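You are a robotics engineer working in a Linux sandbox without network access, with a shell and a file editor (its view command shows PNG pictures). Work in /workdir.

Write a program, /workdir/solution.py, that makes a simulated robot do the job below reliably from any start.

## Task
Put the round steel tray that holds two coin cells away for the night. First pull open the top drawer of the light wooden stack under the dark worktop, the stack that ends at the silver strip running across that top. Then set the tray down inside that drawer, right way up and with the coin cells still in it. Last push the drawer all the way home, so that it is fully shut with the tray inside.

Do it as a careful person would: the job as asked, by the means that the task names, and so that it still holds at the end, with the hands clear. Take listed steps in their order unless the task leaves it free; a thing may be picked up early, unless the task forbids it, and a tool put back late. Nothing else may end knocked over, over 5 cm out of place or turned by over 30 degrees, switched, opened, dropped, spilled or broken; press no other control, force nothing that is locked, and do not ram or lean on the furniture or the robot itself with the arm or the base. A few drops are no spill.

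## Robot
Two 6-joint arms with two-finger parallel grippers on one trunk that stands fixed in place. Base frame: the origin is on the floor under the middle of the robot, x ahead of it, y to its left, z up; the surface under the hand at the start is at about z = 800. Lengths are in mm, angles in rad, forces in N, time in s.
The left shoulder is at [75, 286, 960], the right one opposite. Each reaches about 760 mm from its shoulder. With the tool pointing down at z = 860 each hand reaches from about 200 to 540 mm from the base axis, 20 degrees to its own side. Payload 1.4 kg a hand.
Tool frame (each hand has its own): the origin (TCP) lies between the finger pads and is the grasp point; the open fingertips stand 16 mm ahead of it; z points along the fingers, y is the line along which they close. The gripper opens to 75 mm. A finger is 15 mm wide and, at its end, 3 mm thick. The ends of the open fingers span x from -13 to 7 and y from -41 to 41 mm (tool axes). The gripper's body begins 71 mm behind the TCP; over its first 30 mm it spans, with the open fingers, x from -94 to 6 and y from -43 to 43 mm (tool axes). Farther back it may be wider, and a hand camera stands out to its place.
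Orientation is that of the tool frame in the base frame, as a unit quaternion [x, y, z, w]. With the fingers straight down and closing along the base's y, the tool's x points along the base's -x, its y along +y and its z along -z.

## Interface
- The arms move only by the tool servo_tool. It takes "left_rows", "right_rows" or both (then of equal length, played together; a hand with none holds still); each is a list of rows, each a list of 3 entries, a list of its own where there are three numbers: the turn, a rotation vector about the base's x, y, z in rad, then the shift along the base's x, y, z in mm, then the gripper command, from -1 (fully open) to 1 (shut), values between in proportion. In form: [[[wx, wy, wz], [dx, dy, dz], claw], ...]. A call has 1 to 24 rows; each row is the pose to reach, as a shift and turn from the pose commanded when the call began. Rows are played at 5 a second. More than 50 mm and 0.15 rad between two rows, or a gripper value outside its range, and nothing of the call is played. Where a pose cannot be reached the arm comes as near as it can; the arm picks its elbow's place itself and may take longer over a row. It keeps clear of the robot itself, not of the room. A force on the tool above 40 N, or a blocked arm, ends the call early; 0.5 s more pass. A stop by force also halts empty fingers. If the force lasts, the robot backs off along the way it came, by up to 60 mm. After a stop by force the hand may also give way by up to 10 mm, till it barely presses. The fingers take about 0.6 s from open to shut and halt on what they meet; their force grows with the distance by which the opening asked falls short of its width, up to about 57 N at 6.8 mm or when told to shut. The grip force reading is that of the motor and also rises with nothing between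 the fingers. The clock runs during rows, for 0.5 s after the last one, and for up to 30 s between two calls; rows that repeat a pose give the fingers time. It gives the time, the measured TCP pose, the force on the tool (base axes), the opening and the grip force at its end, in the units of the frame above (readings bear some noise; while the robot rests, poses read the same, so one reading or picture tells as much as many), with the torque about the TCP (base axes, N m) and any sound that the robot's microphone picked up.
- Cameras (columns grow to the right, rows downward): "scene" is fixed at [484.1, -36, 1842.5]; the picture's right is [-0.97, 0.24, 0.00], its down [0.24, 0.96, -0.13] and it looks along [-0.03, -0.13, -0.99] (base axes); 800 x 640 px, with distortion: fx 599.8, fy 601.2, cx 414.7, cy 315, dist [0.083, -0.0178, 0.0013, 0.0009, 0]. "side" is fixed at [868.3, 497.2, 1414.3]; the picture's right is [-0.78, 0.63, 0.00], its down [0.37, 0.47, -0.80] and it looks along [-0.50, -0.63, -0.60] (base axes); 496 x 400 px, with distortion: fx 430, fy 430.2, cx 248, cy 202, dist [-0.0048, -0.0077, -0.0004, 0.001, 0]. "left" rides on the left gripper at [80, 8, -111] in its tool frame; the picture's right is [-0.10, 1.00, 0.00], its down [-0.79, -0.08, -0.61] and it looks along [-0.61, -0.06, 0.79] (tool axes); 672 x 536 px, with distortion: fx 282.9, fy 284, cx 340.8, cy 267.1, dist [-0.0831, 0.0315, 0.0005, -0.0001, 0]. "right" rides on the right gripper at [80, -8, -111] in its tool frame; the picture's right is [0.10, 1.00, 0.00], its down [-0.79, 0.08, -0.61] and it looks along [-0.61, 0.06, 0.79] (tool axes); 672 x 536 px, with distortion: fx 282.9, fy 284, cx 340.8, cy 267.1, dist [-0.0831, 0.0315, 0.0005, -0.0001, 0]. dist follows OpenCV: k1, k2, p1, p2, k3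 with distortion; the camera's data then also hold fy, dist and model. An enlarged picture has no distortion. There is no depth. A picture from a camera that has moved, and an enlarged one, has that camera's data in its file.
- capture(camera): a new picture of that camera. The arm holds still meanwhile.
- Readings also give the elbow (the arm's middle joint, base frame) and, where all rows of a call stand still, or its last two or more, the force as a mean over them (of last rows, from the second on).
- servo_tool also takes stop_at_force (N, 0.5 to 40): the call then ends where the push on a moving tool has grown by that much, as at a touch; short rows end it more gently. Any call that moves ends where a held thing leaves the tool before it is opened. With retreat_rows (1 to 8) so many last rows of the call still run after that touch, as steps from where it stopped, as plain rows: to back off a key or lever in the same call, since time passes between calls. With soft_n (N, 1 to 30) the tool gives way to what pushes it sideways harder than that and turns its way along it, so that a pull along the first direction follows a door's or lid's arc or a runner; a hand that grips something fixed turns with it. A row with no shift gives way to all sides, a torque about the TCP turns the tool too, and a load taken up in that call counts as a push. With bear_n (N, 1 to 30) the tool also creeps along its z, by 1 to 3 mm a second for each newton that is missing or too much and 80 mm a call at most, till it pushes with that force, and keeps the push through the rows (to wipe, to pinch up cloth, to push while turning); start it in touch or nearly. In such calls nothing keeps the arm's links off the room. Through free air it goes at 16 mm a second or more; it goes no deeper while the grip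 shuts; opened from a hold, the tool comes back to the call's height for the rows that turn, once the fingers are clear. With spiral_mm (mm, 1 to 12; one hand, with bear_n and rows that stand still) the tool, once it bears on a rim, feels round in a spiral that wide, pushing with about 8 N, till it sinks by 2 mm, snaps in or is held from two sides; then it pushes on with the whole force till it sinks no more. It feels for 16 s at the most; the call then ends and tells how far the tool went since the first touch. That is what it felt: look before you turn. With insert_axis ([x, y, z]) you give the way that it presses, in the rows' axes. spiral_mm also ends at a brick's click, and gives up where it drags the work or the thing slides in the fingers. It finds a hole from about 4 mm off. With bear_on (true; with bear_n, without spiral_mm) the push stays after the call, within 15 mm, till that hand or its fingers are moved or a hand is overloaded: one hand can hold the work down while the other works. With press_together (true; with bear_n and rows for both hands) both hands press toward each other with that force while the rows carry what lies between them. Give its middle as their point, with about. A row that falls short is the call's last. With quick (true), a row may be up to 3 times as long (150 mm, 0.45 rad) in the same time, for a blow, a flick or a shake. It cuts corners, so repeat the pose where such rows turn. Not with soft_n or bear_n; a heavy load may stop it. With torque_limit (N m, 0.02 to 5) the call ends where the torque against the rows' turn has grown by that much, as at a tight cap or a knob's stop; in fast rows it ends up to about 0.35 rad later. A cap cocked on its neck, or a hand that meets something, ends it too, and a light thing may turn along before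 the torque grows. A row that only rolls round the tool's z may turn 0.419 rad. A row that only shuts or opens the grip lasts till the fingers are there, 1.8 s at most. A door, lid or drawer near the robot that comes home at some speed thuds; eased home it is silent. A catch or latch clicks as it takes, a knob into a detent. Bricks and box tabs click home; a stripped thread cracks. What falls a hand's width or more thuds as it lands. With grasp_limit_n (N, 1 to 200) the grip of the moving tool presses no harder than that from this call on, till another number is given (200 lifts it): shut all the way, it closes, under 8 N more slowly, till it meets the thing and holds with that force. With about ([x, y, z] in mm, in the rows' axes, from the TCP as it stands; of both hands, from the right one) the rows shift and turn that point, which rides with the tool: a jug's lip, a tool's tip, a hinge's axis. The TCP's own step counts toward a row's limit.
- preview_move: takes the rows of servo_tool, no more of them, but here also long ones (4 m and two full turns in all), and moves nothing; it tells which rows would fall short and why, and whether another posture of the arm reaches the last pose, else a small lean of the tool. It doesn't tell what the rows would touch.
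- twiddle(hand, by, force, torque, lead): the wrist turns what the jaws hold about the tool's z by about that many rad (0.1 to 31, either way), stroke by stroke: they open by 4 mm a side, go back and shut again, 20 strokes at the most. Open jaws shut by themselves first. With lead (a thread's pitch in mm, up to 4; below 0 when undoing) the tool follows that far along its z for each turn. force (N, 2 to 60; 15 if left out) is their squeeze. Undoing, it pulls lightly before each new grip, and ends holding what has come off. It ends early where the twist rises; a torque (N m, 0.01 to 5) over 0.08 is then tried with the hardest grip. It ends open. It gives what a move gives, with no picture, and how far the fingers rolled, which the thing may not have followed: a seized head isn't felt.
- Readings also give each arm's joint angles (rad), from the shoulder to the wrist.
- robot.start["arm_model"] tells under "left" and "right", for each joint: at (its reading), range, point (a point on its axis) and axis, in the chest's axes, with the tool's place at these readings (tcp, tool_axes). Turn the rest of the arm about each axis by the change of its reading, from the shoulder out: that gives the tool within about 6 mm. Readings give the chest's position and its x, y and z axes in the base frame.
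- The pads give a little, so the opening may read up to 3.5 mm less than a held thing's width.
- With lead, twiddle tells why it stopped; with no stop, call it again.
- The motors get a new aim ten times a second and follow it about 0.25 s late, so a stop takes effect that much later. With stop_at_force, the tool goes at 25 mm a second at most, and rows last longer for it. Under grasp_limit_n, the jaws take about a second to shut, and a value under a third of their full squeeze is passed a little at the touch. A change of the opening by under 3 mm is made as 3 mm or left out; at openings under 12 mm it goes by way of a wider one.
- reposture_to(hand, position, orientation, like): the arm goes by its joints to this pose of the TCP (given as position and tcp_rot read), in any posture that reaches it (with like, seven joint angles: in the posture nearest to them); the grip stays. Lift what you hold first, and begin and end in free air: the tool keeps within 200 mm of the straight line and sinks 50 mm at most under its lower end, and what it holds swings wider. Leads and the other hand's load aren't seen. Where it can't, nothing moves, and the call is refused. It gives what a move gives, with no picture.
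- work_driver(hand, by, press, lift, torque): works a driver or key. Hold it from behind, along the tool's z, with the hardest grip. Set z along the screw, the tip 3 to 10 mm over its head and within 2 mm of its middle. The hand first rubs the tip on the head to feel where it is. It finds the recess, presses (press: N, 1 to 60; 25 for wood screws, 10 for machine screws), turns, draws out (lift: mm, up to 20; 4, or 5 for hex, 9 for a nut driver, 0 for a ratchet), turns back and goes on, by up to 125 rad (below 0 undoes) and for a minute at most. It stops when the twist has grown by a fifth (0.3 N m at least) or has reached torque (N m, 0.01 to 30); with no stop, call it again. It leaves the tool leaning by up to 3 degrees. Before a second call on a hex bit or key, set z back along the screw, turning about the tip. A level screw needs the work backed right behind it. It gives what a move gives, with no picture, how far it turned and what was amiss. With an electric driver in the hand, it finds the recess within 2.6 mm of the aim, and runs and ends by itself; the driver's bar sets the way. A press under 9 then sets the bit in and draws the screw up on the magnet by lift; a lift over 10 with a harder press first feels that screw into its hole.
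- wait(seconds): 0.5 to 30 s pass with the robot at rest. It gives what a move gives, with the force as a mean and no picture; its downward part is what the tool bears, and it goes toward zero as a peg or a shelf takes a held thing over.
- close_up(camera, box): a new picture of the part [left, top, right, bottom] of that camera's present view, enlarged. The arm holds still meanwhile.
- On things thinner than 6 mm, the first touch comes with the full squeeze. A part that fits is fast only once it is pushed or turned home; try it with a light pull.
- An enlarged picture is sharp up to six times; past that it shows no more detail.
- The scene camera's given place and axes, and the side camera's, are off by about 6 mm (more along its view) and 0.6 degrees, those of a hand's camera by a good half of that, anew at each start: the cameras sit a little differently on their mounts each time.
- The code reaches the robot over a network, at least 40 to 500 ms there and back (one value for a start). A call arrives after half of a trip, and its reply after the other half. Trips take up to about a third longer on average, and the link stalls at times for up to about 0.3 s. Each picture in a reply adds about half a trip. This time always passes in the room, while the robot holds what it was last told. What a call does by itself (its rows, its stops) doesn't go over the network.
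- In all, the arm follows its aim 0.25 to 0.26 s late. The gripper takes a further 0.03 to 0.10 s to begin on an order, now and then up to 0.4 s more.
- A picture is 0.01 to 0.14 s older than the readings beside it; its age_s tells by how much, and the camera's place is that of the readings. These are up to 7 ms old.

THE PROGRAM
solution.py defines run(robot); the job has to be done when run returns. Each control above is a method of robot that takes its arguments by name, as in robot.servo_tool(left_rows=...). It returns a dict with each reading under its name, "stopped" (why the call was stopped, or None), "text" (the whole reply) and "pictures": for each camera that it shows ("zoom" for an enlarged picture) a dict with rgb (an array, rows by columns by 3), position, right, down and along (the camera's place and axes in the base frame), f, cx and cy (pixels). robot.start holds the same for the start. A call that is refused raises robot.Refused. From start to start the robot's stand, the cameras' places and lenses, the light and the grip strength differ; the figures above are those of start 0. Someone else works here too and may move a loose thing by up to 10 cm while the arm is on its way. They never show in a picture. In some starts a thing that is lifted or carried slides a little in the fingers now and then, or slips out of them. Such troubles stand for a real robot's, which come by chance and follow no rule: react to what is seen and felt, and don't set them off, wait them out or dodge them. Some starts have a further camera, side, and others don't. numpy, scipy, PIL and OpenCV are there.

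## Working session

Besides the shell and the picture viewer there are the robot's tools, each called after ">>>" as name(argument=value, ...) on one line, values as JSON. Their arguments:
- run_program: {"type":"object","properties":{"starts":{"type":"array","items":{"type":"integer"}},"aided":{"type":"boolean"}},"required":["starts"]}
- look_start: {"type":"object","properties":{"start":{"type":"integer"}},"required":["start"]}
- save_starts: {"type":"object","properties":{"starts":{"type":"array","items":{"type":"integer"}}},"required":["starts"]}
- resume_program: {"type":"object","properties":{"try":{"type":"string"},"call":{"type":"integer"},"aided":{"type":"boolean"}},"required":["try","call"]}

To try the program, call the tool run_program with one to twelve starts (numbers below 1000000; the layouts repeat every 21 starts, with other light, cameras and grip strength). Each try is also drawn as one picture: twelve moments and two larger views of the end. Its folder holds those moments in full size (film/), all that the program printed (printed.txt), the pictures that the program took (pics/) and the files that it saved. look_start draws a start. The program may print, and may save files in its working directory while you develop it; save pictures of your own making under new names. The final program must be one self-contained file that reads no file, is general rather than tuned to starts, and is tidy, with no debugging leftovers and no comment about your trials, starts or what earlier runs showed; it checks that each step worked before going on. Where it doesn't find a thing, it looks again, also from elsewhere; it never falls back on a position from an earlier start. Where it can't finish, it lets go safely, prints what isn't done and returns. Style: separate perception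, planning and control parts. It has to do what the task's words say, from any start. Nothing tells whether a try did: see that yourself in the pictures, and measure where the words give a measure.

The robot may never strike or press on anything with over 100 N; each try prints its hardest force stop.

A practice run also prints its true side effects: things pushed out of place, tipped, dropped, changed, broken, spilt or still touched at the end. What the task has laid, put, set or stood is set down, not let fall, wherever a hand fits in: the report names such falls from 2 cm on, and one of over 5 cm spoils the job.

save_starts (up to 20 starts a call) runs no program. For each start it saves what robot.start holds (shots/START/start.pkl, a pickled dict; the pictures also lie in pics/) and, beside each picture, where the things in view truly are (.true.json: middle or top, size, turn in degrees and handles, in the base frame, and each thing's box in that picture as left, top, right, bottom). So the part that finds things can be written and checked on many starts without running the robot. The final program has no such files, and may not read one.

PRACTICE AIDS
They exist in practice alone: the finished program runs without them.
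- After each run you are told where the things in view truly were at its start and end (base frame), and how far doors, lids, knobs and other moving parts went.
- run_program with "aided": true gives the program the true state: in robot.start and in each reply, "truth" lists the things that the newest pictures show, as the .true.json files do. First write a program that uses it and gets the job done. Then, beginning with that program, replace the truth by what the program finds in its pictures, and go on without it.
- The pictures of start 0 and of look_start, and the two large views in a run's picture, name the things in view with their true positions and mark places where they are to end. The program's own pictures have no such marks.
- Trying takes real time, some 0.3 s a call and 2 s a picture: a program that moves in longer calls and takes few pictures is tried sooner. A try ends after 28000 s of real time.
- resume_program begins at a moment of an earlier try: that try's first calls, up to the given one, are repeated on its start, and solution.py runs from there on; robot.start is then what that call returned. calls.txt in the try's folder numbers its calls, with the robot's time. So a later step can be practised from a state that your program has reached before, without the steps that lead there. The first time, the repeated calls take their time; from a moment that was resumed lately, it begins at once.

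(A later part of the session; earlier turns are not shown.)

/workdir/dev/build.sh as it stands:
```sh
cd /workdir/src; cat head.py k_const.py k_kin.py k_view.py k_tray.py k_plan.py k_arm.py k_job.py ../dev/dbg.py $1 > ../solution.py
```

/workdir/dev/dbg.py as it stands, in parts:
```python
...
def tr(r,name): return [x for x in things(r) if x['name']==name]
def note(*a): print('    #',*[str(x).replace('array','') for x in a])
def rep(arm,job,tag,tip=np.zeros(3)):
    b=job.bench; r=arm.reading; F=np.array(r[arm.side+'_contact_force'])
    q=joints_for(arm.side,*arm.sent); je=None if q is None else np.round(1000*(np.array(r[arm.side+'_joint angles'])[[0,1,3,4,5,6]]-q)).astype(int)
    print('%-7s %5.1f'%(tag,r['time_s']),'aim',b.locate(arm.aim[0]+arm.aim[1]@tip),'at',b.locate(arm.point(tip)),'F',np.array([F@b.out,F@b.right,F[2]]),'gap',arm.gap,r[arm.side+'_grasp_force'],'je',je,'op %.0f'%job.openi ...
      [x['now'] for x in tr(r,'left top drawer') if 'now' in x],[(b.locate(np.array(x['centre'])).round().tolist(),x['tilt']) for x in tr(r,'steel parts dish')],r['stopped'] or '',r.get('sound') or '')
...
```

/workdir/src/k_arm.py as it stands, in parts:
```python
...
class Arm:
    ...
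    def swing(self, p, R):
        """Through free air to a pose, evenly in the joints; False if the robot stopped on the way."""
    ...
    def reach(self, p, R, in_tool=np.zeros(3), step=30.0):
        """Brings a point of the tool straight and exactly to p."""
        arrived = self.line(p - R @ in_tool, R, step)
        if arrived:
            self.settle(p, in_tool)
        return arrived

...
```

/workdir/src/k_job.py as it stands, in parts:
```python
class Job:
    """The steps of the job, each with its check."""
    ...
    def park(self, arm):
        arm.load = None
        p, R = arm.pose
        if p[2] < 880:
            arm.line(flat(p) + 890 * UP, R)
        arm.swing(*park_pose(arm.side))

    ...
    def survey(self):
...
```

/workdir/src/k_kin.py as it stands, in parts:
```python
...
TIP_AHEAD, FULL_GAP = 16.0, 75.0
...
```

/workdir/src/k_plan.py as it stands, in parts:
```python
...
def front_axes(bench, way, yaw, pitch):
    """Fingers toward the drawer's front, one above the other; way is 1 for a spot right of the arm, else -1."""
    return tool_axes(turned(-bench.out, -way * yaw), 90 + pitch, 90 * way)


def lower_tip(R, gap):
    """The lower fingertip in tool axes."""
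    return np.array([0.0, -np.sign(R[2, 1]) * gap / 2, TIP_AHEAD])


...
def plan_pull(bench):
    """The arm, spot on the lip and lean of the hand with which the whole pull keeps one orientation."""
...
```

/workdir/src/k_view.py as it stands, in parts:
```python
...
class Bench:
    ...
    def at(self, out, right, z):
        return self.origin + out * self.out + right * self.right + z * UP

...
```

View /workdir/pics/m.png

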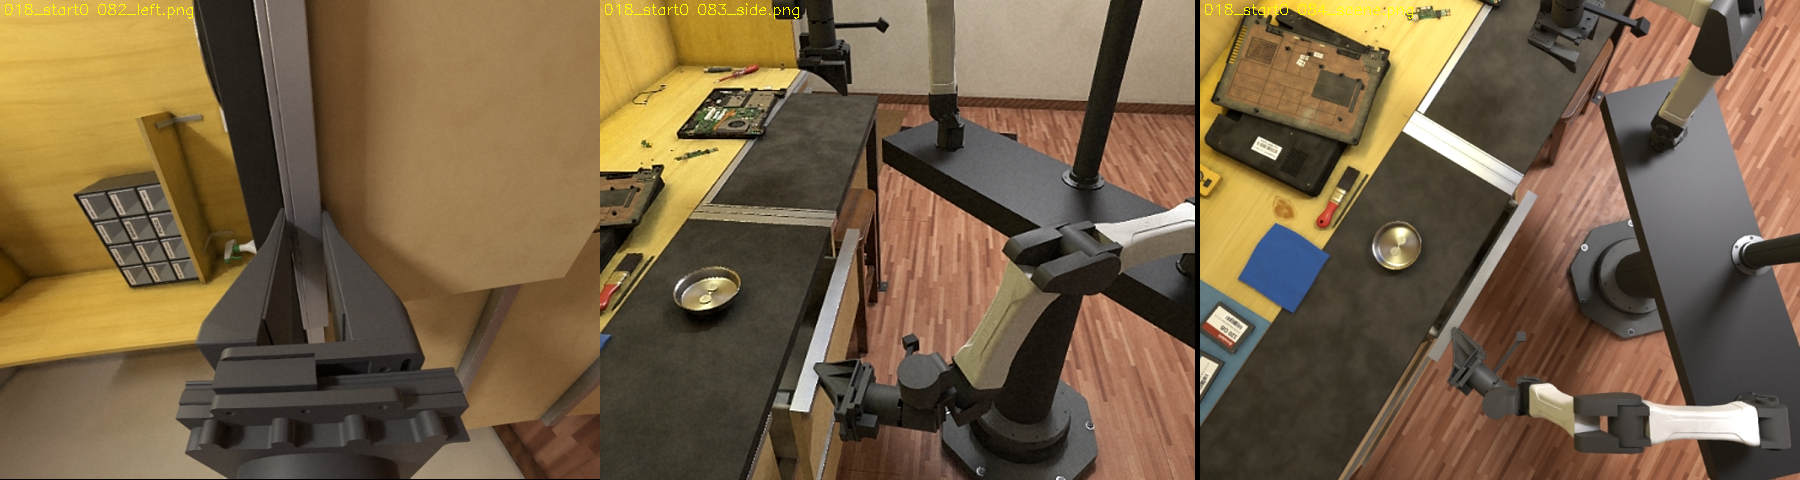

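>>> resume_program(try="016_start0", call=65, aided=true)

```text
start 0: the program ran to its end; ended at 112 s after 21 calls; force stops 0; side effects: drawer b1 is still touched; picture: runs/019_start0/film.png
truly, at the start (base frame, mm): left top drawer middle [687.0, -260.0, 635.0], slid to 0.0 (shut 0.0, open 360.0); steel parts dish middle [707.0, -212.0, 815.0], turned -135.0 degrees; cooling fan middle [370.0, -826.0, 814.0], turned to -0.0 degrees (shut 0.0, open 360.0); usb board middle [516.0, -762.0, 803.0], turned 84.0 degrees
truly, at the end (base frame, mm): left top drawer middle [656.0, -230.0, 635.0], slid to 43.0 (shut 0.0, open 360.0); steel parts dish middle [707.0, -212.0, 815.0], turned -135.0 degrees; coin cell middle [718.0, -201.0, 816.0], turned -135.0 degrees; coin cell middle [697.0, -223.0, 816.0], turned -135.0 degrees; nylon spudger middle [797.0, -345.0, 802.0], turned -134.0 degrees; far left top drawer middle [1016.0, 69.0, 635.0], slid to 0.0 (shut 0.0, open 360.0); dust brush middle [820.0, -360.0, 808.0], turned -131.0 degrees; microfibre cloth middle [969.0, -230.0, 803.0], its own corners [[968.0, -122.0, 803.0], [865.0, -229.0, 803.0], [970.0, -334.0, 803.0], [1072.0, -227.0, 803.0]], 100% lying open; cooling fan middle [370.0, -826.0, 814.0], turned to -0.0 degrees (shut 0.0, open 360.0); left second drawer middle [684.0, -257.0, 408.0], slid to 0.0 (shut 0.0, open 360.0)
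truly, parts that move: left top drawer slides from 0 (shut) to 360 (open) mm: 0 at the start, 0 to 54.8 on the way, 43 at the end; cooling fan turns from 0 (shut) to 360 (open) degrees: -0 at the start, -0 to -0 on the way, -0 at the end; far left top drawer slides from 0 (shut) to 360 (open) mm: 0 at the start, 0 to 0 on the way, 0 at the end; left second drawer slides from 0 (shut) to 360 (open) mm: 0 at the start, 0 to 0 on the way, 0 at the end
-0.17, 0.46] 18.6 [52.8]
89.7 [651.3, 6.6, 743.8] [0.239, 1.67, 0.0, 0.808, -0.723, 0.826, 1.489] [-16.9, 4.6, 7.8] [-1.01, -0.21, 0.4] 18.6 [45.1]
90.9 [651.4, 6.6, 743.9] [0.239, 1.67, 0.0, 0.806, -0.723, 0.826, 1.489] [-17.6, 5.6, 8.7] [-0.97, -0.19, 0.32] 18.6 [45.0]
92.1 [651.5, 6.5, 743.9] [0.239, 1.67, 0.0, 0.805, -0.721, 0.826, 1.489] [-17.3, 5.2, 8.4] [-0.95, -0.22, 0.33] 18.6 [44.9]
93.2 [651.5, 6.5, 743.9] [0.239, 1.67, 0.0, 0.805, -0.721, 0.826, 1.489] [-15.2, 5.1, 7.4] [-0.97, -0.25, 0.29] 18.6 [44.8]
94.4 [651.6, 6.5, 743.9] [0.239, 1.672, 0.0, 0.805, -0.721, 0.826, 1.489] [-15.8, 4.6, 8.8] [-0.84, -0.07, 0.32] 18.6 [44.7]
95.8 [651.6, 6.4, 744.0] [0.239, 1.672, 0.0, 0.803, -0.719, 0.824, 1.489] [-14.5, 4.3, 9.5] [-0.85, -0.09, 0.28] 18.6 [44.6]
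97.0 [651.6, 6.4, 744.0] [0.239, 1.672, 0.0, 0.803, -0.719, 0.824, 1.489] [-15.0, 4.5, 10.5] [-0.84, -0.11, 0.3] 18.6 [44.6]
98.1 [651.7, 6.4, 744.0] [0.239, 1.672, 0.0, 0.803, -0.719, 0.824, 1.489] [-14.8, 4.7, 8.8] [-0.87, -0.17, 0.29] 18.6 [44.5]
99.3 [651.7, 6.4, 744.0] [0.239, 1.672, 0.0, 0.803, -0.719, 0.824, 1.489] [-14.5, 4.4, 7.9] [-0.82, -0.07, 0.25] 18.6 [44.5]
100.5 [651.7, 6.3, 744.0] [0.239, 1.672, 0.0, 0.801, -0.719, 0.824, 1.489] [-14.5, 4.9, 7.1] [-0.86, -0.1, 0.26] 18.6 [44.4]
101.6 [651.8, 6.3, 744.0] [0.239, 1.672, 0.0, 0.801, -0.719, 0.824, 1.489] [-15.1, 3.5, 8.4] [-0.84, -0.1, 0.25] 18.6 [44.4]
102.7 [652.4, 6.0, 744.5] [0.239, 1.672, 0.0, 0.791, -0.702, 0.82, 1.477] [-8.3, 2.1, 5.1] [-0.46, 0.07, 0.15] 18.9 [43.3]
103.9 [652.4, 6.0, 744.4] [0.239, 1.674, 0.0, 0.791, -0.702, 0.82, 1.477] [-8.6, 2.3, 5.4] [-0.47, 0.07, 0.12] 18.9 [43.2]
105.0 [652.4, 6.0, 744.4] [0.239, 1.674, 0.0, 0.791, -0.702, 0.82, 1.477] [-9.2, 2.1, 6.8] [-0.48, 0.01, 0.11] 18.9 [43.2]
106.2 [652.4, 6.0, 744.4] [0.239, 1.674, 0.0, 0.789, -0.702, 0.82, 1.477] [-8.3, 2.6, 5.9] [-0.5, 0.05, 0.07] 18.9 [43.1]
107.4 [652.4, 6.0, 744.4] [0.239, 1.674, 0.0, 0.789, -0.702, 0.82, 1.477] [-9.0, 0.8, 5.1] [-0.51, 0.03, 0.09] 18.9 [43.1]
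108.6 [652.4, 6.0, 744.4] [0.239, 1.674, 0.0, 0.789, -0.702, 0.82, 1.477] [-8.0, 2.1, 5.4] [-0.49, 0.03, 0.08] 18.9 [43.1]
109.7 [652.5, 6.0, 744.4] [0.239, 1.674, 0.0, 0.789, -0.702, 0.82, 1.477] [-8.2, 2.8, 3.6] [-0.45, 0.05, 0.08] 18.9 [43.0]
110.9 [652.5, 5.9, 744.4] [0.239, 1.674, 0.0, 0.789, -0.702, 0.82, 1.477] [-9.3, 2.8, 5.1] [-0.48, 0.09, 0.1] 18.9 [43.0]
112.1 [652.5, 5.9, 744.4] [0.239, 1.674, 0.0, 0.789, -0.702, 0.82, 1.477] [-7.0, 2.9, 4.5] [-0.49, 0.08, 0.07] 18.9 [43.0]
```

```bash
cd /workdir; cat > dev/x2.py <<'EOF'
def run(robot):
    job = Job(robot)
    for arm in job.arms.values(): job.park(arm)
    job.survey()
    b=job.bench
    pull=job.pull=plan_pull(b); note(pull)
    arm=job.arms[pull.side]
    arm.swing(b.at(150, pull.right, 860), front_axes(b, pull.way, 10, -25))
    R = front_axes(b, pull.way, 10, -8)
    tip=lower_tip(R,FULL_GAP); arm.opening=FULL_GAP
    data=[]
    for out,z in ((70,737),(45,737),(45,765),(45,710)):
        arm.reach(b.at(out,pull.right,z),R,tip)
        rep(arm,job,'look',tip); print(np.round(arm.reading[arm.side+'_joint angles'],2).tolist())
        pic=robot.capture(camera=arm.side)['pictures'][arm.side]
        data.append(dict(pic=pic,pose=arm.pose,gap=arm.gap,origin=b.origin,out=b.out,pull=tuple(pull),drawer=tr(robot.start,'left top drawer')))
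    pickle.dump(data,open('lip.pkl','wb'))
EOF
sh dev/build.sh ../dev/x2.py
```

```text
(no output)
```

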